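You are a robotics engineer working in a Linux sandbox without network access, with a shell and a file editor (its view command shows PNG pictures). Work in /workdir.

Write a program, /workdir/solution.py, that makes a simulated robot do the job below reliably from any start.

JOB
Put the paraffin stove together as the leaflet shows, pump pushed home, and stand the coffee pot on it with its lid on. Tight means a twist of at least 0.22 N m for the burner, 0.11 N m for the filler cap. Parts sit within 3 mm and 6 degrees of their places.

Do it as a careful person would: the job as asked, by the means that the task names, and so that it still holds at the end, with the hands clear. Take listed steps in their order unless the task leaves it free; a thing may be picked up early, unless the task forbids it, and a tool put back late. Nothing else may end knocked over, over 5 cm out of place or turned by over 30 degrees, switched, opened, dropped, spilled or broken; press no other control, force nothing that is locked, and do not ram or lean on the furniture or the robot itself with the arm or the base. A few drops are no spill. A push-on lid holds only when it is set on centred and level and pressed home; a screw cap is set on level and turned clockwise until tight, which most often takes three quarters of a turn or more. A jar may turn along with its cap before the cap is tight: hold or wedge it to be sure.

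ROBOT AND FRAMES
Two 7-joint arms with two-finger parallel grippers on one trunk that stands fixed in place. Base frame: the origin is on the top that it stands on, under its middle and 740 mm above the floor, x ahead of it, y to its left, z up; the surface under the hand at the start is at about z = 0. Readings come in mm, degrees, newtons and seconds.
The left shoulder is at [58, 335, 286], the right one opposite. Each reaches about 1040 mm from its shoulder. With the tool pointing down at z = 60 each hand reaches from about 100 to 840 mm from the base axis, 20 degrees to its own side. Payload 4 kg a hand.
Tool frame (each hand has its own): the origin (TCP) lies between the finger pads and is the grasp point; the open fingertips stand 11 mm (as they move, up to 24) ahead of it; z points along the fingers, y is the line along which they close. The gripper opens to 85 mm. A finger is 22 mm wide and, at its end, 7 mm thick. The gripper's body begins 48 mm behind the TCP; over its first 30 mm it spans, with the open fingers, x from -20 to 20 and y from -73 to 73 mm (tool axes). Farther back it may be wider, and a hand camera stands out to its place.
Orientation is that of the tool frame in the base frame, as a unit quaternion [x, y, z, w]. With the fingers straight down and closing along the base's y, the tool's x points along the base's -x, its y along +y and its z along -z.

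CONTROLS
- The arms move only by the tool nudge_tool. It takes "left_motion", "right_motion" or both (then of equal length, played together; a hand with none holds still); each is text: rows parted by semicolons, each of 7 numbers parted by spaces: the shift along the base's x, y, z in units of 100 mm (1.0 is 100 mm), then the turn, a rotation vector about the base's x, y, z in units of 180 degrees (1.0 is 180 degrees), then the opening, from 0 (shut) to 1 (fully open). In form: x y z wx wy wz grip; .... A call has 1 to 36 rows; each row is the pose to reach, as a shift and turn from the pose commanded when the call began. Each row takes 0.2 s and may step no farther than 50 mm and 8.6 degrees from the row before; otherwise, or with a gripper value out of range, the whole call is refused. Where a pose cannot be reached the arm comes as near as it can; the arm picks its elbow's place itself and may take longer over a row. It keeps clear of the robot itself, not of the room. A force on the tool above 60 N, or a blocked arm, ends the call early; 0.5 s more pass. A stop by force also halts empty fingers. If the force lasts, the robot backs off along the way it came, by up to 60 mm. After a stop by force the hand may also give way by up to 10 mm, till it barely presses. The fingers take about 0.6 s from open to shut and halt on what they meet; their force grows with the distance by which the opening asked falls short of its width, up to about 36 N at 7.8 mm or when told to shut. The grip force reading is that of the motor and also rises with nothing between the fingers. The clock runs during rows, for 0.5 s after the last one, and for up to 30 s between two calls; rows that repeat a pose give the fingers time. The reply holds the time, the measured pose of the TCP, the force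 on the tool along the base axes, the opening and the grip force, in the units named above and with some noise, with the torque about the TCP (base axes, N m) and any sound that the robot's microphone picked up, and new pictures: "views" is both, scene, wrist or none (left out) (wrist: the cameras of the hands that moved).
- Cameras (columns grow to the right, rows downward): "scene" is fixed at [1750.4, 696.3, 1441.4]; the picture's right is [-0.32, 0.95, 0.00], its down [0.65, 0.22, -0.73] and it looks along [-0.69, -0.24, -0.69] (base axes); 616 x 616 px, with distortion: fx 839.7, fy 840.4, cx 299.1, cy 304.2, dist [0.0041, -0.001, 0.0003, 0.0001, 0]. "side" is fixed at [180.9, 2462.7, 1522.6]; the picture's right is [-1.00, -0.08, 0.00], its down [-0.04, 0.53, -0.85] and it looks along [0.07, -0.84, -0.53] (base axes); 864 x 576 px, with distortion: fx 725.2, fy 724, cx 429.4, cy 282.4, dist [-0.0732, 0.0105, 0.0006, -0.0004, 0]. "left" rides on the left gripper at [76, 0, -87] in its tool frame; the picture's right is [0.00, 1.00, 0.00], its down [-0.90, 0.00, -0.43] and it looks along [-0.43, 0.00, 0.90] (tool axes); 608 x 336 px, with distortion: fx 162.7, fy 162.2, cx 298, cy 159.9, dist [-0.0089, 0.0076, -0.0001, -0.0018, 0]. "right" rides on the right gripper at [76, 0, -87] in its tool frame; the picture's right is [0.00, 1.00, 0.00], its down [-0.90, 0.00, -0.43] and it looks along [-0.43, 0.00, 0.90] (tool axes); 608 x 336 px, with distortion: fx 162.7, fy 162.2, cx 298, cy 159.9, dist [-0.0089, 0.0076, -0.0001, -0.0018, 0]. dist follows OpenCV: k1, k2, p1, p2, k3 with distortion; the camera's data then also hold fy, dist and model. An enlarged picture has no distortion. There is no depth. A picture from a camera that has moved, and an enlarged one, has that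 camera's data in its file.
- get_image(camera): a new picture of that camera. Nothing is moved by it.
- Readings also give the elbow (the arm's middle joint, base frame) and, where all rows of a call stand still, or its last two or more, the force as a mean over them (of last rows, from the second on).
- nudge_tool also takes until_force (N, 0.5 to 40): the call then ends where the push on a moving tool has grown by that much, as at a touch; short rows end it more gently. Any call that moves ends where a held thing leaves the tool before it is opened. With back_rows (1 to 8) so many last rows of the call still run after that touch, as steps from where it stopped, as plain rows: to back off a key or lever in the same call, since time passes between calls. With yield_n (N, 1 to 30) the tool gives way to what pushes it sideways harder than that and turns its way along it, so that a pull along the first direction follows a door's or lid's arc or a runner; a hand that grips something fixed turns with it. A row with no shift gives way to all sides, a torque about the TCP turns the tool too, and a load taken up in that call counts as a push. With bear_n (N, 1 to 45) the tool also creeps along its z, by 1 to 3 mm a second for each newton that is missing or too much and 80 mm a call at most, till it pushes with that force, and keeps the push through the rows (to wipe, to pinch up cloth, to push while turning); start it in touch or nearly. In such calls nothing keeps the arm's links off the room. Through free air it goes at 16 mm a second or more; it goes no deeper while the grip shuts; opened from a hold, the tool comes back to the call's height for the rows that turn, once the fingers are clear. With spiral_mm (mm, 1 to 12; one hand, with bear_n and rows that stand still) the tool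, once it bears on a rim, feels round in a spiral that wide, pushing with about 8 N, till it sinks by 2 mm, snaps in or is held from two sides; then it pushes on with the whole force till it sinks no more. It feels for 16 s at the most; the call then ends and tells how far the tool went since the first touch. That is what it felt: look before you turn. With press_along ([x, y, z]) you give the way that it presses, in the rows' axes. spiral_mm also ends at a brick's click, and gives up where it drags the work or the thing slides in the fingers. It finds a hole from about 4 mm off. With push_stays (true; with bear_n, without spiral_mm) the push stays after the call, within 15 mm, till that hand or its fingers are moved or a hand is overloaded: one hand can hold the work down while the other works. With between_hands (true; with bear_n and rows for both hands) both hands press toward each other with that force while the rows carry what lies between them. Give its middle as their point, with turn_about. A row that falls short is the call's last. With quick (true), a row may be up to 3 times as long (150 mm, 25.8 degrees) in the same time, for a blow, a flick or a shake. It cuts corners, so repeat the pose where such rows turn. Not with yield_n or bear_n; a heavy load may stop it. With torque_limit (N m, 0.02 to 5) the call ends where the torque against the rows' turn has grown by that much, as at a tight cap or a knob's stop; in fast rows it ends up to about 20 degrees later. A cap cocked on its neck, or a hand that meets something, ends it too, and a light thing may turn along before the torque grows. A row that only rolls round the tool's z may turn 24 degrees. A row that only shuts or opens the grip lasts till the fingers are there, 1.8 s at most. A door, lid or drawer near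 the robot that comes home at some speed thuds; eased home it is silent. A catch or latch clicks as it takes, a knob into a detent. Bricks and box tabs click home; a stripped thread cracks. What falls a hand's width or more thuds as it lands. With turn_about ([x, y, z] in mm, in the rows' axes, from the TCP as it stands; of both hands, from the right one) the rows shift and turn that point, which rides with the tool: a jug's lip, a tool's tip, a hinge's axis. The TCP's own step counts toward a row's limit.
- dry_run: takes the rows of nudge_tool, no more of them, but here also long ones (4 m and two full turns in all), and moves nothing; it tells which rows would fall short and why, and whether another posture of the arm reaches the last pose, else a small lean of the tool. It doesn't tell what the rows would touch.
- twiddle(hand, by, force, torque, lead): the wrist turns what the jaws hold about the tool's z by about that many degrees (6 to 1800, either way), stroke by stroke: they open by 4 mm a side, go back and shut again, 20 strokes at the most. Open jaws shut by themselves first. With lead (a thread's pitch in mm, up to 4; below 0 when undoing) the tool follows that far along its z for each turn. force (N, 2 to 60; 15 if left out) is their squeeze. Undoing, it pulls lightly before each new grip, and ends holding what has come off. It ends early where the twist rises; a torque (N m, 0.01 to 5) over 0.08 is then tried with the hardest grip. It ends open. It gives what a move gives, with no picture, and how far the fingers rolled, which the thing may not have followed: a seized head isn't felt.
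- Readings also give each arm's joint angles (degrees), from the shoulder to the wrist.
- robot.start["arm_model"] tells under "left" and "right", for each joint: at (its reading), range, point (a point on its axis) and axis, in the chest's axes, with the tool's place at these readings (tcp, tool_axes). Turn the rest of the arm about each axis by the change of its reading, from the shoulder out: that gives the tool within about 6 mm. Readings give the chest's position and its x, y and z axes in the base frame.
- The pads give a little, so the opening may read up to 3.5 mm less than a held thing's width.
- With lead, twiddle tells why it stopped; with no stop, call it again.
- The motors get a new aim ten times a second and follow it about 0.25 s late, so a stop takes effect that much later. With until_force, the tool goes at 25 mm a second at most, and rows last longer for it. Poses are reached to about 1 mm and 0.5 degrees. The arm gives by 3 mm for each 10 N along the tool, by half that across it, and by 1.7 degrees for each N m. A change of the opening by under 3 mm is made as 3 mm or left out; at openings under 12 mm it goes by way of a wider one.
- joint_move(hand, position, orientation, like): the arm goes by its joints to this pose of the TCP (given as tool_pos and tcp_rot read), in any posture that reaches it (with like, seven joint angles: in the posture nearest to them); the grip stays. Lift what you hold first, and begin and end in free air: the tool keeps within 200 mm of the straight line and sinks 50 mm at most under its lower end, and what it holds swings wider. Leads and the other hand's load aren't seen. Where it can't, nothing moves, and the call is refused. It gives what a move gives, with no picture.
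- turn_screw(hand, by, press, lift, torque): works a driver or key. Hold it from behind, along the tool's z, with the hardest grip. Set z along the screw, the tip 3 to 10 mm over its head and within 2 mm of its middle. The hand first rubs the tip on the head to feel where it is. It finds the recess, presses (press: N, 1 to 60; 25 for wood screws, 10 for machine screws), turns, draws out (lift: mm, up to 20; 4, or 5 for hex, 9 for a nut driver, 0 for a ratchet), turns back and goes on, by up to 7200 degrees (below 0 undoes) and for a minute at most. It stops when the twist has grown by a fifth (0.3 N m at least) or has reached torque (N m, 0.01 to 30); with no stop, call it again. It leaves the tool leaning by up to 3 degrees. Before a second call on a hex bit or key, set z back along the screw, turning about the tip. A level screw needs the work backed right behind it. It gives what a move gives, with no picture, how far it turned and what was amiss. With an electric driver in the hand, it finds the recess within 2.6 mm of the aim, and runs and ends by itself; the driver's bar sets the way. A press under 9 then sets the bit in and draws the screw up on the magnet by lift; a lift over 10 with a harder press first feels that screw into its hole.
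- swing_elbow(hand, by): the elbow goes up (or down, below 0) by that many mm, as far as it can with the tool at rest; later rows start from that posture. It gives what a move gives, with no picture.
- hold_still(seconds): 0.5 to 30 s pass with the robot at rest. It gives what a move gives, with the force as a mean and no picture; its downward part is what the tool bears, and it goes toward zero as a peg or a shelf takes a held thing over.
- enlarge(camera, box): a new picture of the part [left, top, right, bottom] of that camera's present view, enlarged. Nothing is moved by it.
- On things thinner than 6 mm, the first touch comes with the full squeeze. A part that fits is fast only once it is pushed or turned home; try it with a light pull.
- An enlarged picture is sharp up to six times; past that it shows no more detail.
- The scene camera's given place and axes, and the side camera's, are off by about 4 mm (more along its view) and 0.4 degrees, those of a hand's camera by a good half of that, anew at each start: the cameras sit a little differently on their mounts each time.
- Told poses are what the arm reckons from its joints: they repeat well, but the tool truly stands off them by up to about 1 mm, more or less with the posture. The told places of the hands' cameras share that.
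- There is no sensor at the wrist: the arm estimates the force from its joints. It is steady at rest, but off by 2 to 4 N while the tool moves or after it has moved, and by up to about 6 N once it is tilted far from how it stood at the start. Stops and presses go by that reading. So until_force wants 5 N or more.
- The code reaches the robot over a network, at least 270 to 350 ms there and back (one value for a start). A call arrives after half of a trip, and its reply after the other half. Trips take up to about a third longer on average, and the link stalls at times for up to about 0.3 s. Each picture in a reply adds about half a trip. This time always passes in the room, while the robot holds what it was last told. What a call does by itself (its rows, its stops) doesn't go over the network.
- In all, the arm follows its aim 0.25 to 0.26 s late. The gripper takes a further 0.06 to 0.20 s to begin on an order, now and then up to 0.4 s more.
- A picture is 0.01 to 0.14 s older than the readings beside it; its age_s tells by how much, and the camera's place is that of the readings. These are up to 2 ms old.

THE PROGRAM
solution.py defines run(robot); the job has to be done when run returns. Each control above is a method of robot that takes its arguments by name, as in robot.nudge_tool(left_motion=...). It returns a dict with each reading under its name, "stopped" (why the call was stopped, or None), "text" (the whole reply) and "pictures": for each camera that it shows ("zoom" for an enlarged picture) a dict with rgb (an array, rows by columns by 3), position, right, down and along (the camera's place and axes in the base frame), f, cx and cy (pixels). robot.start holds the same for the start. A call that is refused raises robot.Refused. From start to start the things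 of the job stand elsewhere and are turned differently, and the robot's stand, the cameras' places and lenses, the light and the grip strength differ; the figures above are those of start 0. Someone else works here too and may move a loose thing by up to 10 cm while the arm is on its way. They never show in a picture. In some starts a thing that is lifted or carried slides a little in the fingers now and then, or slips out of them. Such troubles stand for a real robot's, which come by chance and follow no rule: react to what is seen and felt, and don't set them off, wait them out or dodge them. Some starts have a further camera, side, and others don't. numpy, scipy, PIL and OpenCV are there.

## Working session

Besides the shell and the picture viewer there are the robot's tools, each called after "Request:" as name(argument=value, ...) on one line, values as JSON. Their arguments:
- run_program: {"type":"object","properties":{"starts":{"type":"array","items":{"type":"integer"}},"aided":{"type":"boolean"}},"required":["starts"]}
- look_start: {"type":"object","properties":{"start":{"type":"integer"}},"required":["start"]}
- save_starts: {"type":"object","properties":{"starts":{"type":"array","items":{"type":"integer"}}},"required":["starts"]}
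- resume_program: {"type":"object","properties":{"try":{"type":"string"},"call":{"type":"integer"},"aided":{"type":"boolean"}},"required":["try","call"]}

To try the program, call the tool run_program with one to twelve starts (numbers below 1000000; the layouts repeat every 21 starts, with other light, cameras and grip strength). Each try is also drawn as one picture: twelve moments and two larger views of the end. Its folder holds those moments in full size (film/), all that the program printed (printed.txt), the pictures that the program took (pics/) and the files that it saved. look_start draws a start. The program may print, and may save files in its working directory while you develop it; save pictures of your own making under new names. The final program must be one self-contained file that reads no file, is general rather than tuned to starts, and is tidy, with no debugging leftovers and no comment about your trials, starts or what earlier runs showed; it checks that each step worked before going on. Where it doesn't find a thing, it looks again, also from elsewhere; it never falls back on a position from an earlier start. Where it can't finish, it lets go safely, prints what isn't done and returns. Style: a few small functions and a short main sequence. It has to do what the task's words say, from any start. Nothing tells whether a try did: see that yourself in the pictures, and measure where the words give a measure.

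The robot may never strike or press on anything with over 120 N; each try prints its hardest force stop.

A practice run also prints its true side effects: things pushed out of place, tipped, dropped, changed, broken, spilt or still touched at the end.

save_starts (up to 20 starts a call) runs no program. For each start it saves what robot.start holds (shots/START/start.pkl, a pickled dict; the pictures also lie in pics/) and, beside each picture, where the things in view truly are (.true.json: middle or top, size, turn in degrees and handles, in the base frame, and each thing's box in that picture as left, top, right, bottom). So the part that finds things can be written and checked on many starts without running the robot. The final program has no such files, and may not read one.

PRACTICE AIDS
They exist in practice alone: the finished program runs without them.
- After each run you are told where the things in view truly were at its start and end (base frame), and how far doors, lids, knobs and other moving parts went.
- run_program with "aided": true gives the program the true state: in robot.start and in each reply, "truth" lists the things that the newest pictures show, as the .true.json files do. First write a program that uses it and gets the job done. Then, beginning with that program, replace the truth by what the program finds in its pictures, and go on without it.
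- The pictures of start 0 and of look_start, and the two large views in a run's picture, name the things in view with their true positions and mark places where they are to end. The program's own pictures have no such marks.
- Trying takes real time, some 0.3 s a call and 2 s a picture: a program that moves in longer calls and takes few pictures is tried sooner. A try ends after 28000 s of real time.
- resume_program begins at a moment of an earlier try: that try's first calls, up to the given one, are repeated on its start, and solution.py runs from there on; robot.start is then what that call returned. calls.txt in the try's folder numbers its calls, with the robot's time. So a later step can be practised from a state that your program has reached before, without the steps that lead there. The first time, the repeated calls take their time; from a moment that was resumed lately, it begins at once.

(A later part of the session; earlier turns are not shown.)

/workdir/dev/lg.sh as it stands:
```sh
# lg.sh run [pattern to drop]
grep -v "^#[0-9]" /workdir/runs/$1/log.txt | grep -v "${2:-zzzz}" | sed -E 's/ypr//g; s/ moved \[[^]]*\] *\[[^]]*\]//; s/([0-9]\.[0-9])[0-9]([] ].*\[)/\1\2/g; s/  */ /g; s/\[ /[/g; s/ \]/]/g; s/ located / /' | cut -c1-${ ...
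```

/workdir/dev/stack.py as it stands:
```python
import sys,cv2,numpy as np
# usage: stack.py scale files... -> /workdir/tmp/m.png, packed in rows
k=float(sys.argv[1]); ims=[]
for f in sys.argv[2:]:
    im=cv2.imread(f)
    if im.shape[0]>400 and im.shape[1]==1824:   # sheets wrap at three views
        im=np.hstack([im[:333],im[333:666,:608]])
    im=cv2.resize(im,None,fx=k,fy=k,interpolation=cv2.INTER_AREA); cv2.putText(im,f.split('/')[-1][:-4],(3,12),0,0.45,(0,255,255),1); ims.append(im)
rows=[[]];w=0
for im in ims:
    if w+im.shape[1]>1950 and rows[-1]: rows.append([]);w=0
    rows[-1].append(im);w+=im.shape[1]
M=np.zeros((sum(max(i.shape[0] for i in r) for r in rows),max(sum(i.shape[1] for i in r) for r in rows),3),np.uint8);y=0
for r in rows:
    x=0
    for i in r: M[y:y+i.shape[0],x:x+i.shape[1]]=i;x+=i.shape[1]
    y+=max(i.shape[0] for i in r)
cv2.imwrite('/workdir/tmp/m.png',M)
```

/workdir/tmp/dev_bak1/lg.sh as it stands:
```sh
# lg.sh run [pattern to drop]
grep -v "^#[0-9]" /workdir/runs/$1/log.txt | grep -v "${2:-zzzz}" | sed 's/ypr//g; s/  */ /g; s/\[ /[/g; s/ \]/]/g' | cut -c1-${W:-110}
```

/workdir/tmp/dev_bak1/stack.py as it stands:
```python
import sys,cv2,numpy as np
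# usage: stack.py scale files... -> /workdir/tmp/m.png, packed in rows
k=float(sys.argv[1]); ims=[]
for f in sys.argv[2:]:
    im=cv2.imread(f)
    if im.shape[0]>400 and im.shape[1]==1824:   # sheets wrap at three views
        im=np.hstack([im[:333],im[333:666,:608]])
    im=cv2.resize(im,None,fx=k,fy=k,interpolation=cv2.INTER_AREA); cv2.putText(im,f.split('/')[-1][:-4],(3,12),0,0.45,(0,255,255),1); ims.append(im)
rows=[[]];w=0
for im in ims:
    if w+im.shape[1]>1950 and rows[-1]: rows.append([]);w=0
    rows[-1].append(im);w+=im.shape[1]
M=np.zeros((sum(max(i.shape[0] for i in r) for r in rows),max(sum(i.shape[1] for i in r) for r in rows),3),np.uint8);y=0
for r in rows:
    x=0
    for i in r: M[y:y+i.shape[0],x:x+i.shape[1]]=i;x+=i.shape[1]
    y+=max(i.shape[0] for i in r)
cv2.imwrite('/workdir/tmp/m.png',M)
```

View /workdir/tmp/m.png

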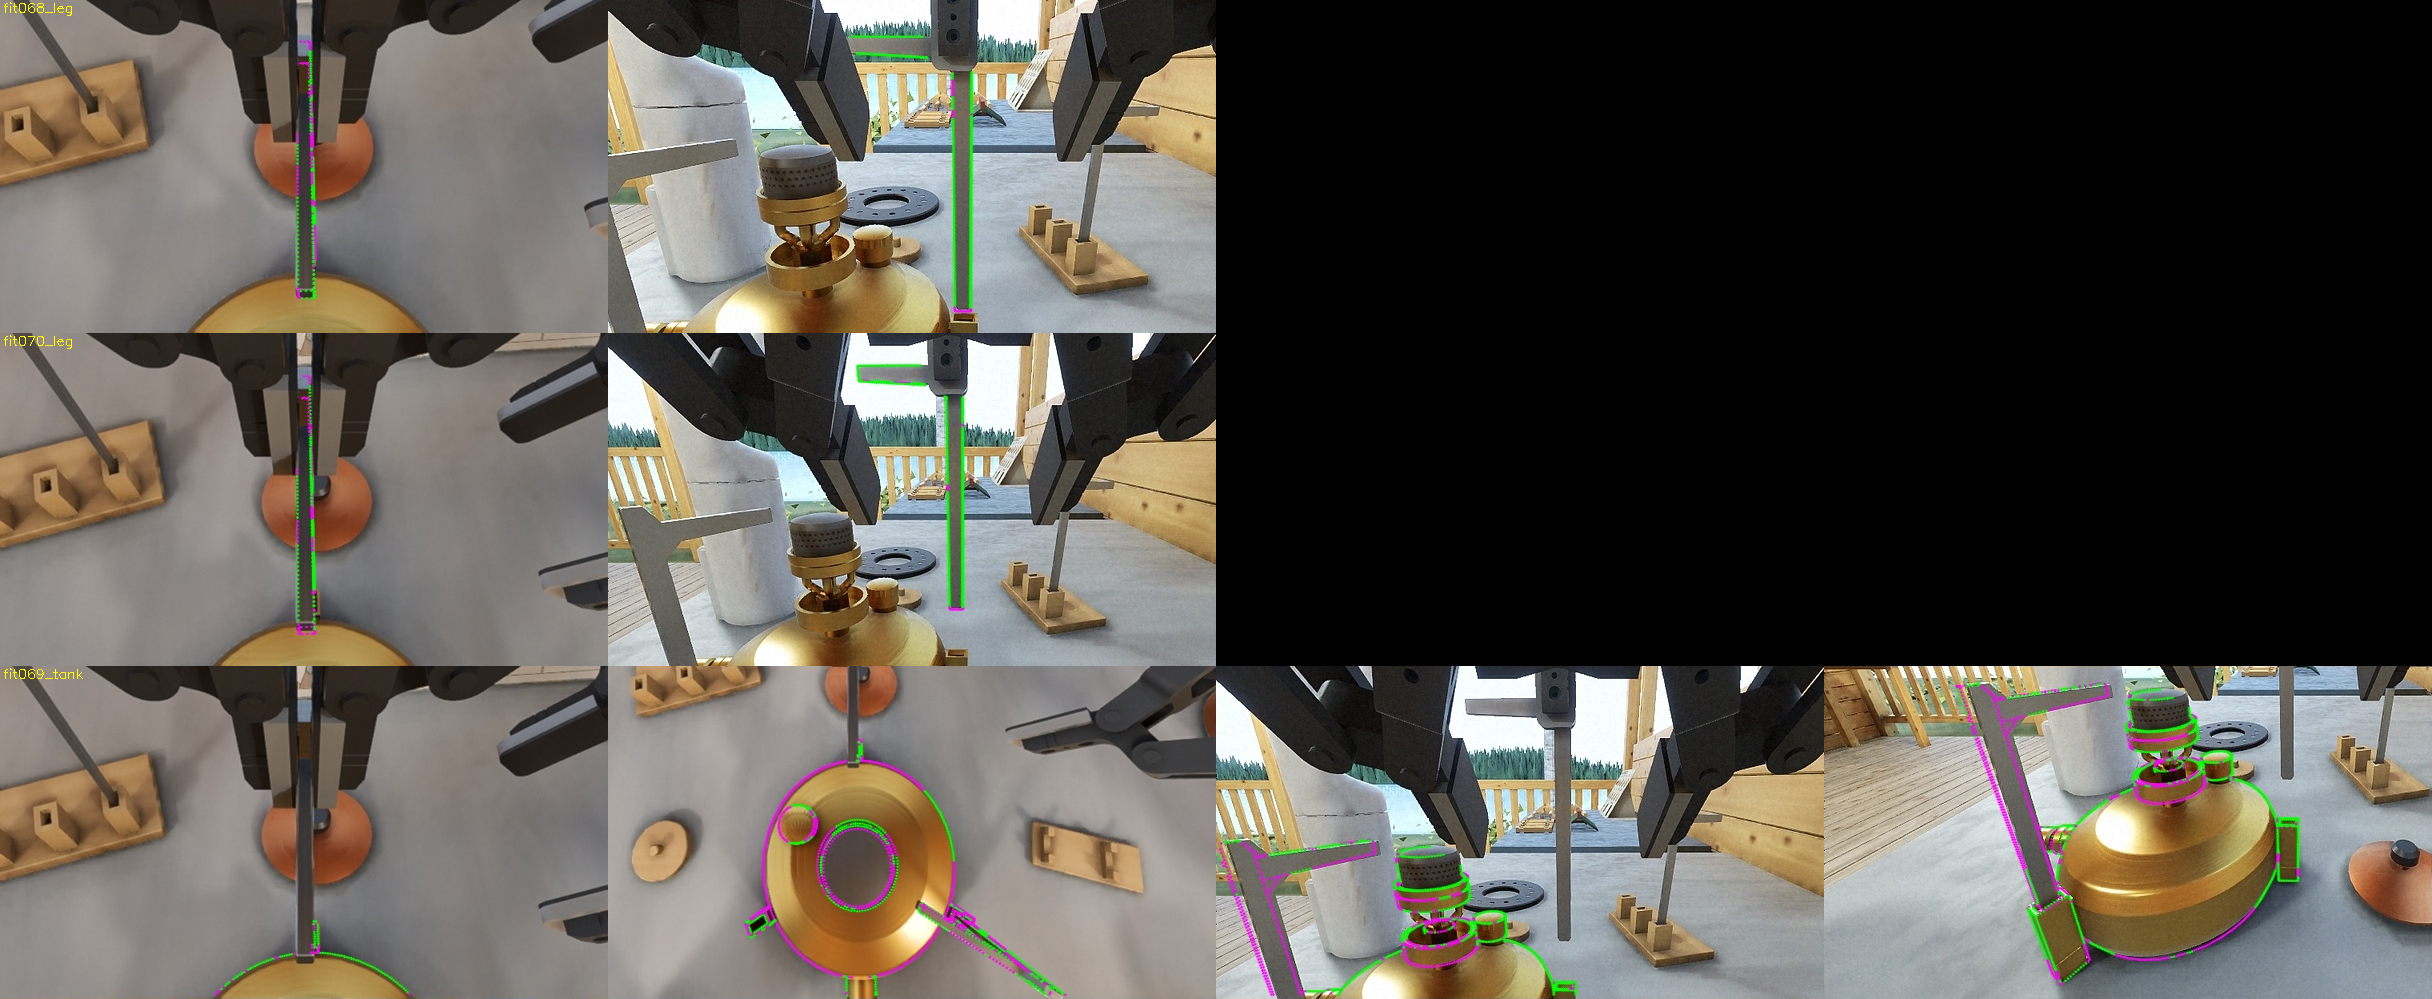

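```bash
cd /workdir && W=130 sh dev/lg.sh 025_start74 "twiddled\|push \|votes\|detect" | sed -n '/###### burner/,$p' | head -80; echo; echo ==== 45; tail -22 runs/025_start45/log.txt | cut -c1-230
```

```text
###### burner
plan burner left 8.8 grasp 4 first 2.1 [500. 0. 0.] [0. 0. 0.]
 burner 0.7 [269.88 297.24 8.7] [95.21 -7.42 67.6] [0.79 0.55 0.47 0.49]
!!!! FAILED the burner slipped out of the fingers
 burner 0.3 [637.4 -363.75 8.33] [-97.76 -6.48 52.15] [0.26 0.26 0.25 0.3]
 burner 0.4 [277.62 298.04 9.03] [94.55 -6.72 68.44] [0.48 0.48 0.5 0.48]
###### burner
plan burner left 8.7 grasp 4 first 2.1 [500. 0. 0.] [0. 0. 0.]
 burner 0.8 [278.03 297.07 9.01] [95.27 -6.51 67.73] [0.81 0.81 0.81 0.75]
 burner 0.7 [499.78 -0.78 24.74] [134.73 -0.34 0.85] [0.75 0.44 0.45 0.43]
plan burner right 2.3 grasp 0 first 0.1 None
 burner 0.6 [499.63 1.1 0.02] [134.95 -0. 0.] [0.66 0.66 0.34 0.26]
 tank 0.5 [311.79 1.17 -1.24] [-111.15 -0. -0.] [0.51 0.51 0.5 0.5]
 burner 0.6 [312.56 0.51 140.07] [-111.39 -0.15 -0.07] [0.34 0.64 0.58 0.38]
 tank 0.4 [311.86 1.23 -1.32] [-111.14 -0. -0.] [0.47 0.47 0.47 0.47]
 burner 0.6 [311.88 0.87 109.63] [-111.38 -0.21 -0.01] [0.63 0.63 0.63 0.63]
 lowered 6.54
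 tank 0.4 [310.12 1.99 0.2] [-111.64 -0. -0.] [0.43 0.43 0.43 0.43]
 burner 0.6 [309.66 1.65 93.23] [-111.48 -0.21 -0.02] [0.66 0.66 0.47 0.46]
== burner off 0.5 mm 0.2 deg [0.4 -0.3 0.03] [0.16 -0.21 -0.02]
###### small cap
plan small cap left 1.0 grasp 0 first 0.2 None
 small cap 0.6 [467.39 -85.49 0.06] [-98.18 -0. -0.] [0.63 0.63 0.23 0.63]
 tank 0.4 [309.92 1.25 0.9] [-111.18 -0. -0.] [0.44 0.44 0.44 0.35]
 small cap 0.7 [310.9 2.46 191.19] [-51.86 -0.21 0.3] [0.79 0.79 0.74 0.59]
 tank 0.4 [310.27 1.36 0.97] [-111.26 -0. -0.] [0.47 0.47 0.47 0.47]
 small cap 0.7 [310.74 1.37 158.83] [-51.36 -0.33 0.43] [0.75 0.75 0.58 0.64]
 lowered -0.14
 tank 0.4 [309.8 1.03 0.72] [-111.34 -0. -0.] [0.44 0.44 0.44 0.44]
 small cap 0.7 [309.83 1.36 137.62] [-111.53 0.3 -0.65] [0.73 0.73 0.43 0.5]
== small cap off 0.3 mm 0.7 deg [-0.3 -0.1 -0.1] [-0.19 0.3 -0.64]
###### large cap
plan large cap left 0.6 grasp 0 first 0.2 None
 large cap 0.6 [182.24 -206.27 0.18] [-97.2 -0. -0.] [0.61 0.61 0.61 0.17]
 tank 0.4 [310.25 1.04 0.52] [-111.43 -0. -0.] [0.43 0.43 0.43 0.43]
 large cap 0.7 [309.39 0.19 199.22] [143.49 -0.57 -0.83] [0.71 0.71 0.49 0.46]
 tank 0.4 [310.09 1. 0.65] [-111.39 -0. -0.] [0.42 0.42 0.42 0.41]
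 large cap 0.7 [309.95 1.33 166.43] [143.47 -0.1 0.24] [0.71 0.71 0.46 0.43]
 lowered 0.37
 tank 0.4 [309.98 0.81 0.4] [-111.41 -0. -0.] [0.44 0.44 0.43 0.44]
 large cap 0.7 [309.64 0.76 137.3] [-111.37 -0.07 -0.16] [0.73 0.73 0.62 0.73]
== large cap off 0.3 mm 0.2 deg [0.1 -0.31 -0.1] [0.05 -0.07 -0.16]
###### leg
plan leg left 1.0 grasp 9 first 0.8 None
 leg 0.6 [467.42 194.58 17.63] [-156.39 -2.58 0.4] [0.68 0.58 0.63 0.54]
 tank 0.5 [310.18 1.23 0.89] [-111.45 -0. -0.] [0.5 0.5 0.5 0.5]
 leg 0.6 [366.96 -70.88 98.7] [-51.84 -0.33 0.14] [0.6 0.6 0.6 0.54]
 tank 0.5 [310.23 1.06 0.98] [-111.43 -0. -0.] [0.51 0.51 0.51 0.51]
 leg 0.6 [367.18 -68.8 65.22] [-51.1 0.23 0.05] [0.67 0.58 0.66 0.6]
 lowered 0.05
 tank 0.4 [310.1 1.06 0.95] [-111.46 -0. -0.] [0.47 0.47 0.42 0.47]
 leg 0.6 [367.1 -70.09 20.78] [-51.63 -0.88 0.07] [0.61 0.61 0.59 0.61]
== leg off 1.3 mm 0.9 deg [0.1 0.25 -0.17] [-0.16 -0.88 0.07]
###### leg
plan leg left 0.4 grasp 0 first 0.3 None
 leg 0.5 [486.44 148.7 18.99] [-155.67 -2.77 -0.06] [0.55 0.51 0.55 0.47]
 tank 0.3 [309.56 2.16 0.34] [-111.54 -0. -0.] [0.35 0.36 0.34 0.32]
 leg 0.6 [342.66 87.5 97.75] [68.58 -0.21 0.35] [0.62 0.62 0.54 0.55]
 tank 0.3 [309.53 2.22 0.36] [-111.67 -0. -0.] [0.35 0.35 0.29 0.3]
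 leg 0.6 [345.17 85.2 65.09] [68.22 0.14 -0.66] [0.68 0.68 0.59 0.52]
 lowered 38.34
!!!! FAILED the leg didn't go in
###### leg
 tank 0.3 [309.14 2.19 0.21] [-111.43 -0. -0.] [0.35 0.35 0.33 0.35]
 leg 0.6 [342.66 87.9 97.27] [67.72 -0.12 0.17] [0.62 0.62 0.55 0.57]
 tank 0.3 [309.14 2.02 0.25] [-111.36 -0. -0.] [0.35 0.35 0.32 0.35]
 leg 0.6 [343.82 86.06 64.55] [69.74 0.01 -0.75] [0.65 0.65 0.57 0.55]
 tank 0.3 [309.25 1.77 0.34] [-111.13 -0. -0.] [0.36 0.36 0.36 0.35]
 leg 0.6 [341.73 86.89 65.86] [68.34 -0. 0.25] [0.67 0.67 0.57 0.58]
 lowered 38.21
!!!! FAILED the leg didn't go in
###### leg
 tank 0.3 [309.12 2.39 0.26] [-111.37 -0. -0.] [0.36 0.36 0.32 0.35]
 leg 0.6 [343.38 86.58 97.1] [68.66 0.02 -0.09] [0.67 0.67 0.58 0.57]
 tank 0.3 [309.34 2.21 0.24] [-111.49 -0. -0.] [0.35 0.35 0.33 0.34]
 leg 0.6 [340.23 88.11 65.24] [68.4 -0.12 0.57] [0.62 0.62 0.54 0.51]
 lowered 37.97
!!!! FAILED the leg didn't go in
###### leg
 tank 0.3 [309.24 2.25 0.16] [-111.48 -0. -0.] [0.35 0.35 0.32 0.35]

==== 45
#126 t=330.3 joint_move  L p=[295.8, 331.4, 150.0] F=[1.7, -0.5, 0.6] T=[-0.01, 0.4, -0.02] w=85.1 g=0.1 q=[0, 16, 0, 125, 0, 54, 1] 
#127 t=None enlarge {'camera': 'left', 'box': [237, 80, 358, 146]} 
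#128 t=333.8 joint_move  L p=[298.1, 287.6, 142.8] F=[-0.5, 2.5, -2.3] T=[-0.23, 0.18, -0.04] w=85.1 g=0.0 q=[42, 24, -1, 127, 30, 58, 24] 
#129 t=None enlarge {'camera': 'left', 'box': [238, 78, 358, 145]} 
   located large cap 0.64 [296.48 332.64  -0.  ] ypr [50.02  0.   -0.  ] moved [-0.85  1.99 -0.  ] ypr [ 0.43 -0.   -0.  ] [0.64 0.64 0.63 0.63]
detect filler cap
   votes [0.53 0.46 0.17 0.1 ]
#130 t=342.5 joint_move  L p=[411.0, 416.6, 332.8] F=[-1.0, 1.6, -1.9] T=[-0.39, -0.12, -0.11] w=85.1 g=0.0 q=[-1, 9, 1, 93, 14, 82, 13] 
#131 t=345.4 joint_move  L p=[290.5, 561.3, 594.7] F=[2.5, 0.9, -2.6] T=[-0.14, 0.5, 0.06] w=85.1 g=0.1 q=[-44, -5, 1, 60, 0, 105, 0] 
#132 t=378.2 joint_move  L p=[393.4, 340.7, 494.0] F=[-0.4, 3.6, 0.0] T=[-0.59, 0.12, -0.18] w=85.1 g=0.1 q=[-12, -4, -5, 78, -5, 95, -30] 
#133 t=380.9 joint_move  L p=[292.0, 120.3, 393.0] F=[1.6, 0.9, 1.0] T=[-0.15, 0.39, 0.1] w=85.1 g=0.0 q=[29, -4, -3, 95, -10, 85, -61] 
#134 t=383.7 joint_move  L p=[68.9, 64.9, 300.5] F=[2.9, 1.4, 1.4] T=[-0.31, 0.5, 0.05] w=85.1 g=0.1 q=[69, -3, -2, 112, -15, 75, -91] 
#135 t=386.2 joint_move  L p=[-88.7, 198.2, 223.3] F=[1.4, -0.8, 0.5] T=[-0.07, 0.23, 0.05] w=85.1 g=0.0 q=[100, -2, -10, 130, -20, 65, -121] 
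#136 t=389.6 joint_move  L p=[-53.1, 166.2, 115.8] F=[-0.4, 1.3, 0.7] T=[-0.33, 0.18, 0.03] w=85.1 g=0.1 q=[131, 17, -1, 134, 7, 44, -167] 
#137 t=None enlarge {'camera': 'left', 'box': [247, 85, 350, 141]} 
#138 t=395.6 joint_move  L p=[-38.5, 175.9, 120.3] F=[0.3, 1.9, -1.8] T=[-0.38, 0.14, 0.04] w=85.1 g=0.1 q=[132, 22, -2, 130, 9, 53, -81] 
#139 t=401.0 joint_move  L p=[-25.1, 183.0, 131.2] F=[0.4, 1.9, -1.8] T=[-0.41, 0.05, -0.07] w=85.1 g=0.1 q=[132, 27, -4, 125, 11, 63, 5] 
#140 t=None enlarge {'camera': 'left', 'box': [246, 83, 351, 142]} 
   located filler cap 0.55 [  6.33 200.48   0.  ] ypr [58.31  0.   -0.  ] moved [-1.07  0.34 -0.  ] ypr [ 0.03  0.   -0.  ] [0.55 0.55 0.55 0.26]
detect burner
   votes [0.42 0.2  0.2  0.16]
cpu 196
```

```bash
cd /workdir && echo ==== 46; W=150 sh dev/lg.sh 025_start46 "twiddled\|push \|votes\|detect" | sed -n '/###### burner/,$p' | head -14; sed -n '/###### burner/,$p' runs/025_start46/log.txt | head -16 | cut -c1-330; echo ==== 47;  sed -n '/###### pot/,$p' runs/025_start47/log.txt | grep -v enlarge | head -40 | cut -c1-250
```

```text
==== 46
###### burner
plan burner left 13.2 grasp 6 first 5.0 [540. 80. 0.] [0. 0. 0.]
 burner 0.7 [238.97 -120.7 18.5] [-8.94 11.78 66.77] [0.79 0.79 0.78 0.77]
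!!!! FAILED the burner is not where it was
 burner 0.6 [238.95 -119.77 18.51] [-5.3 3.97 68.36] [0.4 0.69 0.68 0.41]
###### burner
plan burner left 13.3 grasp 6 first 5.1 [540. 80. 0.] [0. 0. 0.]
 burner 0.8 [239.12 -120.59 18.07] [-5.5 3.9 66.79] [0.8 0.8 0.79 0.78]
!!!! FAILED the burner is not where it was
 burner 0.6 [239.11 -119.5 17.95] [-9.08 13.05 67.63] [0.4 0.66 0.66 0.66]
###### burner
plan burner left 13.2 grasp 6 first 4.9 [540. 80. 0.] [0. 0. 0.]
 burner 0.8 [239.1 -120.49 17.99] [-9.45 12.91 66.17] [0.8 0.79 0.78 0.77]
!!!! FAILED the burner is not where it was
###### burner
plan burner left 13.2 grasp 6 first 5.0 [540.  80.   0.] ypr [0. 0. 0.]
#345 t=958.4 joint_move  R p=[501.7, -415.8, 401.9] F=[0.9, -0.3, -1.5] T=[0.19, 0.16, -0.03] w=71.3 g=0.1 q=[-11, 12, 0, 77, 1, 82, 25] 
#346 t=961.5 joint_move  R p=[222.8, -613.2, 594.5] F=[0.2, 0.2, -0.5] T=[0.22, 0.09, -0.06] w=71.3 g=0.0 q=[-55, -5, 4, 60, 1, 105, 0] 
#347 t=963.0 nudge_tool  L p=[302.9, -71.7, 227.7] F=[-0.3, 1.3, 2.6] T=[-0.38, 0.28, -0.03] w=85.1 g=0.1 
#348 t=965.6 joint_move  L p=[516.2, 64.4, 391.2] F=[-0.8, 1.7, 0.5] T=[-0.47, -0.11, -0.16] w=85.1 g=0.1 q=[57, 25, -1, 82, 54, 82, 42] 
#349 t=967.8 joint_move  L p=[406.3, -103.3, 251.9] F=[-1.0, 2.7, 0.0] T=[-0.31, -0.19, -0.13] w=85.1 g=0.1 q=[69, 48, -1, 56, 36, 96, 23] 
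#350 t=969.9 joint_move  L p=[220.8, -203.2, 102.2] F=[0.5, 2.5, -1.1] T=[-0.34, 0.02, 0.27] w=85.1 g=0.1 q=[82, 71, 0, 31, 16, 108, 4] 
#351 t=None enlarge {'camera': 'left', 'box': [232, 119, 365, 192]} 
   located burner 0.79 [ 238.97 -120.7    18.5 ] ypr [-8.94 11.78 66.77] moved [ 0.09 -0.51  1.11] ypr [ 0.04 -0.4  -1.04] [0.79 0.79 0.78 0.77]
#352 t=971.8 nudge_tool  L p=[227.2, -186.3, 77.0] F=[-0.4, 2.8, 0.4] T=[-0.48, -0.17, -0.03] w=67.3 g=0.0 left hand out of reach, approached as far as the arm can: row 2 (row 2: the arm would meet the other arm; short by 7.0 mm and 0.0 degrees)
#353 t=972.8 nudge_tool  L p=[227.0, -186.3, 76.4] F=[-0.4, 2.8, 0.4] T=[-0.49, -0.16, -0.03] w=67.3 g=0.1 left hand out of reach, approached as far as the arm can: row 1 (row 1: the arm would meet the other arm; short by 8.0 mm and 0.0 degrees)
#354 t=973.8 nudge_tool  L p=[227.0, -186.3, 76.5] F=[-0.4, 2.8, 0.4] T=[-0.49, -0.16, -0.02] w=67.3 g=0.0 left hand out of reach, approached as far as the arm can: row 1 (row 1: the arm would meet the other arm; short by 7.0 mm and 0.0 degrees)
#355 t=974.8 nudge_tool {'until_force': 12} L p=[227.0, -186.3, 76.5] F=[-0.4, 2.8, 0.3] T=[-0.48, -0.18, -0.04] w=67.3 g=0.1 left hand out of reach, approached as far as the arm can: row 1 (row 1: the arm would meet the other arm; short by 5.0 mm and 0.0 degrees)
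#356 t=976.5 nudge_tool  L p=[227.1, -186.3, 76.5] F=[-0.5, 2.8, 0.3] T=[-0.47, -0.18, -0.04] w=0.0 g=27.2 
#357 t=978.1 nudge_tool  L p=[227.1, -186.3, 76.4] F=[-0.5, 2.8, 0.5] T=[-0.48, -0.18, -0.04] w=66.7 g=0.1 
==== 47
###### pot
plan pot left 0.7 grasp 135 first 0.3 None
#597 t=1585.2 joint_move  R p=[424.3, -109.8, 410.6] F=[2.6, 0.6, -0.3] T=[-0.22, 0.25, 0.27] w=60.0 g=0.1 q=[6, 13, 1, 83, -36, 89, -22] 
#598 t=1588.0 joint_move  R p=[386.3, -330.2, 594.7] F=[1.9, 0.1, -1.7] T=[0.18, 0.02, -0.09] w=60.0 g=0.1 q=[4, -5, 3, 60, 0, 105, 0] 
#599 t=1589.5 nudge_tool  L p=[359.8, 223.3, 269.4] F=[0.8, -1.1, -1.2] T=[0.09, -0.13, -0.17] w=85.1 g=0.0 
#600 t=1593.8 joint_move  L p=[299.8, 14.6, 227.5] F=[2.2, 0.3, -2.1] T=[-0.06, 0.35, 0.07] w=85.1 g=0.1 q=[52, 23, -3, 93, 3, 73, 35] 
#601 t=1598.1 joint_move  L p=[89.4, -125.5, 152.1] F=[2.3, 0.4, -1.2] T=[-0.03, 0.3, 0.03] w=85.1 g=0.1 q=[87, 43, -4, 76, 6, 81, 99] 
   located pot 0.61 [  86.42 -143.03    0.25] ypr [139.42   0.     0.  ] moved [ 0.09 -0.02  0.22] ypr [ 0.2  0.  -0. ] [0.61 0.61 0.45 0.44]
#603 t=1600.5 nudge_tool  L p=[92.3, -112.0, 114.1] F=[2.3, 0.4, -1.1] T=[-0.05, 0.2, 0.09] w=23.7 g=0.1 
#604 t=1602.3 nudge_tool {'until_force': 12} L p=[93.8, -110.0, 108.9] F=[3.1, 0.4, 1.2] T=[-0.03, 0.08, -0.09] w=23.9 g=0.1 stopped in row 5 (left hand): the force on the tool changed by as much as was asked; the commanded pose now lies on the row's
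#605 t=1604.2 nudge_tool  L p=[87.7, -133.6, 173.8] F=[0.4, 0.8, -2.8] T=[-0.09, 0.12, -0.13] w=23.7 g=0.0 
#606 t=1605.2 nudge_tool  L p=[90.0, -133.1, 174.2] F=[1.0, 0.9, -2.1] T=[-0.22, 0.08, -0.04] w=23.7 g=0.0 
!!!! FAILED the pot is not where it was
#607 t=1606.4 nudge_tool  L p=[89.9, -133.2, 174.2] F=[1.0, 0.9, -2.2] T=[-0.23, 0.09, -0.03] w=43.7 g=0.1 
#608 t=1608.7 nudge_tool  L p=[84.5, -155.9, 240.4] F=[1.2, 0.8, -1.5] T=[-0.09, 0.06, -0.04] w=43.7 g=0.1 
#609 t=1609.8 nudge_tool  L p=[86.2, -156.8, 240.0] F=[1.0, 0.6, -2.2] T=[0.05, -0.04, -0.04] w=43.7 g=0.0 
#610 t=1613.3 joint_move  L p=[247.0, -38.8, 380.8] F=[1.4, 1.0, -1.8] T=[-0.1, -0.03, -0.04] w=43.7 g=0.1 q=[63, 22, -4, 67, 4, 102, 49] 
#611 t=1616.8 joint_move  L p=[292.2, 134.5, 478.9] F=[1.8, 0.0, -2.3] T=[-0.17, 0.02, 0.09] w=43.7 g=0.0 q=[44, 0, 4, 75, 0, 105, 0] 
#617 t=1622.0 joint_move  L p=[530.7, 204.3, 558.5] F=[1.0, -0.3, -1.8] T=[-0.11, -0.24, -0.13] w=43.7 g=0.0 q=[15, 15, 0, 45, 0, 100, 0] 
#625 t=1628.0 joint_move  L p=[384.6, 358.4, 594.5] F=[2.5, -0.2, -1.4] T=[0.06, 0.27, -0.07] w=43.7 g=0.0 q=[-4, -5, 1, 60, 0, 105, 1] 
#634 t=1634.6 joint_move  L p=[333.9, 506.4, 594.2] F=[2.0, 0.2, -0.8] T=[-0.14, 0.05, -0.03] w=43.7 g=0.0 q=[-31, -5, 2, 60, 0, 105, 0] 
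#635 t=1636.8 joint_move  L p=[223.0, 613.2, 594.2] F=[2.1, -0.1, -2.2] T=[-0.02, 0.08, 0.01] w=43.7 g=0.1 q=[-57, -5, 3, 60, 0, 105, 0] 
#636 t=1639.4 joint_move  R p=[291.8, -134.2, 477.8] F=[2.1, -1.0, -0.1] T=[0.26, 0.12, 0.13] w=60.0 g=0.1 q=[22, 1, -18, 74, 0, 105, 0] 
#642 t=1644.5 joint_move  R p=[530.6, -204.2, 558.3] F=[1.7, -0.6, 0.2] T=[0.09, 0.2, 0.0] w=60.0 g=0.1 q=[14, 15, -2, 45, 1, 100, 0] 
#650 t=1650.3 joint_move  R p=[385.1, -357.7, 594.2] F=[1.8, -1.7, -1.8] T=[0.47, 0.08, 0.22] w=60.0 g=0.0 q=[-5, -5, 0, 60, 0, 105, 0] 
detect pot
   votes [0 0 0 0]
detect pot
   votes [0 0 0 0]
#658 t=1675.0 joint_move  R p=[387.1, -329.8, 594.2] F=[1.4, -0.8, -0.9] T=[0.2, -0.01, 0.12] w=60.0 g=0.1 q=[-3, -5, -2, 60, 0, 105, 1] 
#659 t=1677.8 joint_move  L p=[363.8, 440.4, 553.3] F=[2.0, -0.1, -1.4] T=[-0.12, 0.26, 0.03] w=43.7 g=0.1 q=[-18, -3, 2, 65, 0, 105, 0] 
#660 t=1680.6 joint_move  L p=[356.7, 222.1, 514.5] F=[0.9, 0.0, -0.5] T=[-0.17, 0.06, -0.09] w=43.7 g=0.0 q=[1, -1, -18, 70, 0, 105, 1] 
#661 t=1684.2 joint_move  L p=[210.9, 66.6, 478.3] F=[0.9, -0.1, -2.8] T=[-0.01, -0.06, 0.07] w=43.7 g=0.1 q=[22, 1, -38, 74, 1, 105, -1] 
#667 t=1689.5 joint_move  L p=[458.7, 50.3, 557.9] F=[1.4, -0.3, -1.8] T=[-0.09, -0.15, 0.03] w=43.7 g=0.0 q=[34, 15, -1, 45, 1, 100, 0] 
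#675 t=1695.7 joint_move  L p=[376.5, 244.8, 594.4] F=[2.1, -1.4, -2.1] T=[0.0, 0.04, 0.08] w=43.7 g=0.1 q=[15, -5, 0, 60, 0, 105, 0] 
#683 t=1702.0 joint_move  L p=[362.6, 455.1, 594.0] F=[1.0, 0.1, -1.9] T=[-0.07, -0.15, 0.06] w=43.7 g=0.1 q=[-20, -5, 2, 60, 0, 105, 0] 
#684 t=1704.6 joint_move  L p=[223.4, 612.9, 594.4] F=[1.7, 0.8, -1.5] T=[-0.12, 0.13, -0.1] w=43.7 g=0.1 q=[-54, -5, 5, 60, 0, 105, 0] 
#685 t=1707.2 joint_move  R p=[338.1, -170.3, 533.8] F=[1.5, 0.4, -0.8] T=[0.06, -0.08, 0.16] w=60.0 g=0.2 q=[21, -2, -8, 68, -1, 105, 1] 
#686 t=1710.0 joint_move  R p=[211.4, -66.4, 478.0] F=[1.4, -0.8, -0.2] T=[0.35, 0.14, 0.32] w=60.0 g=0.0 q=[36, 1, -24, 74, 0, 105, 0] 
#692 t=1715.2 joint_move  R p=[459.3, -50.5, 558.5] F=[2.0, 0.0, -0.1] T=[0.07, 0.1, 0.14] w=60.0 g=0.1 q=[34, 15, -2, 45, 0, 100, 0] 
```

```bash
cd /workdir && ls runs/025_start47/film | head -20; ls runs/025_start47/pics | tail -130 | head -12; ls runs/025_start47/fit*pot*; grep -n "^60[0-9]" runs/025_start47/calls.txt | cut -c1-420
```

```text
00_0s.png
01_43s.png
02_116s.png
03_179s.png
04_276s.png
05_393s.png
06_623s.png
07_877s.png
08_1151s.png
09_1348s.png
10_1576s.png
11_1835s.png
730_zoom.json
730_zoom.png
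732_zoom.json
732_zoom.png
733_zoom.json
733_zoom.png
734_zoom.json
734_zoom.png
735_zoom.json
735_zoom.png
736_zoom.json
736_zoom.png
runs/025_start47/fit004_pot.jpg
runs/025_start47/fit088_pot.jpg
600:600 1593.8 s joint_move
601:601 1598.1 s joint_move
602:602 1598.4 s enlarge
603:603 1600.5 s nudge_tool
604:604 1602.3 s nudge_tool
605:605 1604.2 s nudge_tool
606:606 1605.2 s nudge_tool
607:607 1606.4 s nudge_tool
608:608 1608.7 s nudge_tool
609:609 1609.8 s nudge_tool
```

View /workdir/runs/025_start47/film.png

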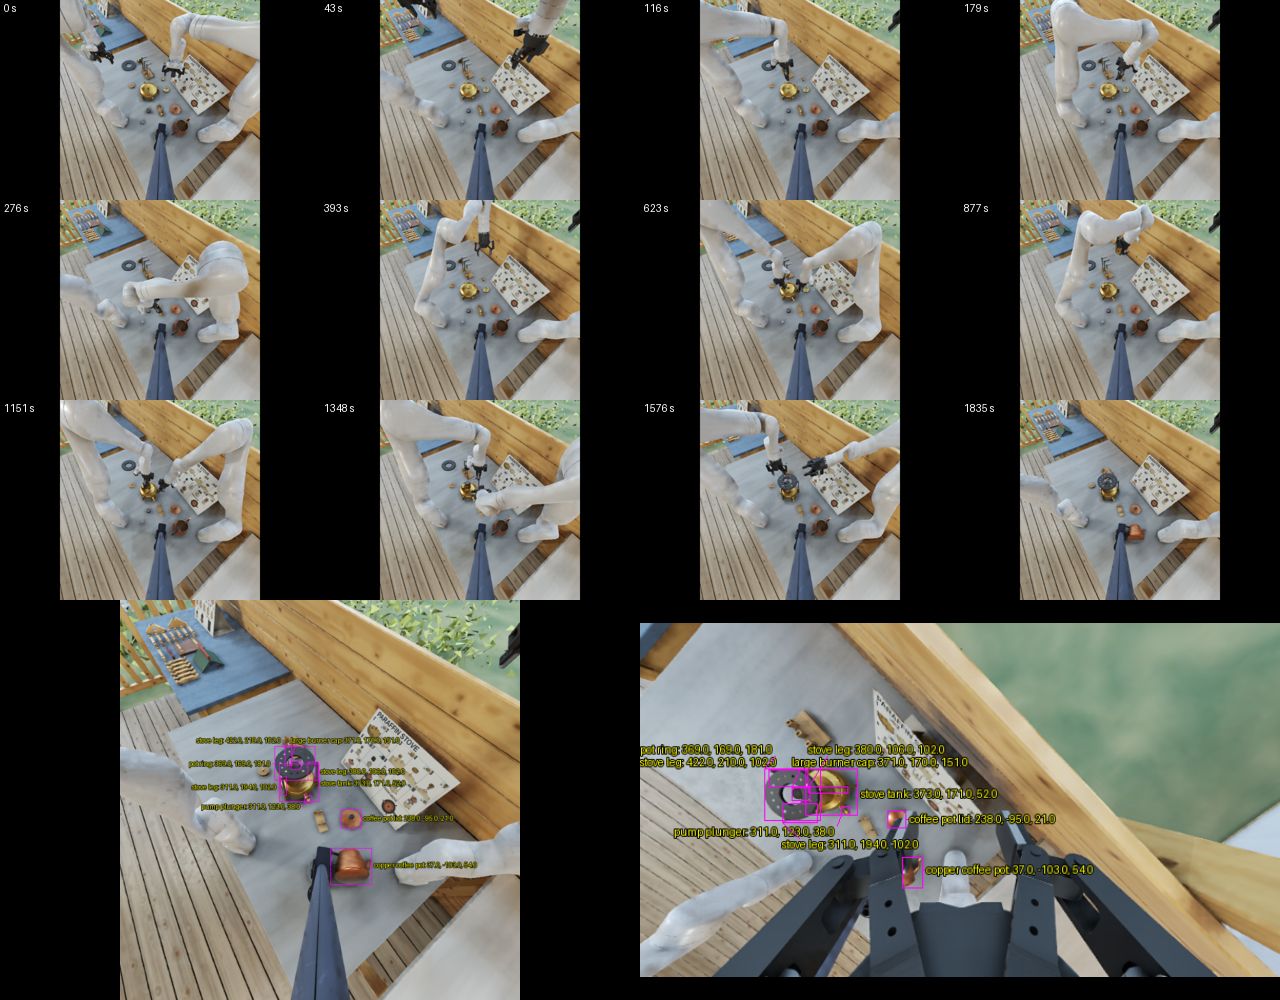

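```bash
cd /workdir && sed -n '/###### lid/,$p' runs/025_start42/log.txt | grep -v "enlarge\|joint_move" | head -24 | cut -c1-220; ls runs/025_start42/fit*lid*; python3 dev/stack.py 1.0 runs/025_start47/fit088_pot.jpg runs/025_start42/fit*lid*
```

```text
###### lid
plan lid left 0.5 grasp 0 first 0.1 None
#666 t=1670.9 nudge_tool  L p=[418.7, 162.6, 338.1] F=[0.7, 2.7, 0.1] T=[-0.43, 0.13, -0.26] w=85.2 g=0.1 
   located lid 0.04 [245.2  -26.68   0.08] ypr [44.27  0.    0.  ] moved [-17.61   0.07   0.08] ypr [ 0.24  0.   -0.  ] [0.02 0.04 0.04 0.03]
!!!! FAILED the lid is not where it was
#671 t=1684.1 nudge_tool  L p=[257.9, -13.7, 190.5] F=[1.4, 3.5, -0.6] T=[-0.59, 0.17, -0.1] w=85.2 g=0.0 
detect lid
   votes [1.65 0.01 0.   0.  ]
   located lid 0.73 [234.58 -76.77   0.  ] ypr [43.73  0.    0.  ] moved [ 0.55 -0.    0.  ] ypr [ 0.03  0.   -0.  ] [0.73 0.73 0.73 0.73]
###### lid
plan lid left 0.5 grasp 0 first 0.1 None
   located lid 0.82 [234.65 -77.32   0.02] ypr [43.84  0.    0.  ] moved [-0.34 -0.45  0.02] ypr [ 0.11  0.   -0.  ] [0.82 0.82 0.81 0.81]
#713 t=1739.7 nudge_tool  L p=[234.9, -76.9, 80.3] F=[-1.4, 2.7, -1.0] T=[-0.52, -0.12, 0.01] w=41.5 g=0.1 
#714 t=1741.7 nudge_tool {'until_force': 12} L p=[234.5, -77.2, 50.0] F=[1.1, 2.7, -0.4] T=[-0.52, 0.19, 0.14] w=41.5 g=0.0 
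#715 t=1743.4 nudge_tool  L p=[234.6, -77.3, 50.3] F=[1.1, 2.9, 0.0] T=[-0.53, 0.16, 0.14] w=22.1 g=42.1 
#716 t=1745.8 nudge_tool  L p=[234.7, -77.5, 110.3] F=[-0.3, 1.4, -2.9] T=[-0.43, -0.05, -0.18] w=22.1 g=42.8 
   located pot 0.50 [403.56 166.45 186.29] ypr [-130.58   -0.     -0.  ] moved [ 0.3   0.59 -1.04] ypr [-1.36  0.   -0.  ] [0.5  0.5  0.5  0.33]
   located lid 0.57 [403.8  167.29 320.41] ypr [80.64  1.68 -0.01] moved [-0.41 -0.05  0.38] ypr [-0.07  1.57  0.07] [0.57 0.57 0.35 0.41]
#725 t=1763.1 nudge_tool  L p=[403.9, 165.3, 335.4] F=[-0.5, 2.1, -1.2] T=[-0.49, 0.03, 0.0] w=22.1 g=43.1 
   located pot 0.43 [403.34 166.24 186.37] ypr [-130.69   -0.     -0.  ] moved [ 0.31 -0.03  0.08] ypr [-0.11  0.    0.  ] [0.43 0.43 0.42 0.33]
   located lid 0.57 [404.34 166.87 284.83] ypr [79.18 -1.21 -0.35] moved [ 0.33 -0.04 -0.8 ] ypr [-0.08 -1.16 -0.26] [0.57 0.57 0.56 0.36]
#730 t=1767.2 nudge_tool  L p=[404.3, 165.9, 332.0] F=[-1.3, 2.1, -1.4] T=[-0.51, -0.2, 0.04] w=22.1 g=42.5 
#731 t=1770.3 nudge_tool {'until_force': 9} L p=[404.1, 166.0, 317.0] F=[-1.0, 2.8, 0.0] T=[-0.58, -0.15, 0.12] w=22.1 g=43.3 stopped in row 10 (left hand): the force on the tool changed by as much as was asked; the comm
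   lowered -0.97
runs/025_start42/fit007_lid.jpg
runs/025_start42/fit104_lid.jpg
runs/025_start42/fit105_lid.jpg
runs/025_start42/fit106_lid.jpg
runs/025_start42/fit108_lid.jpg
runs/025_start42/fit110_lid.jpg
runs/025_start42/fit112_lid.jpg
```

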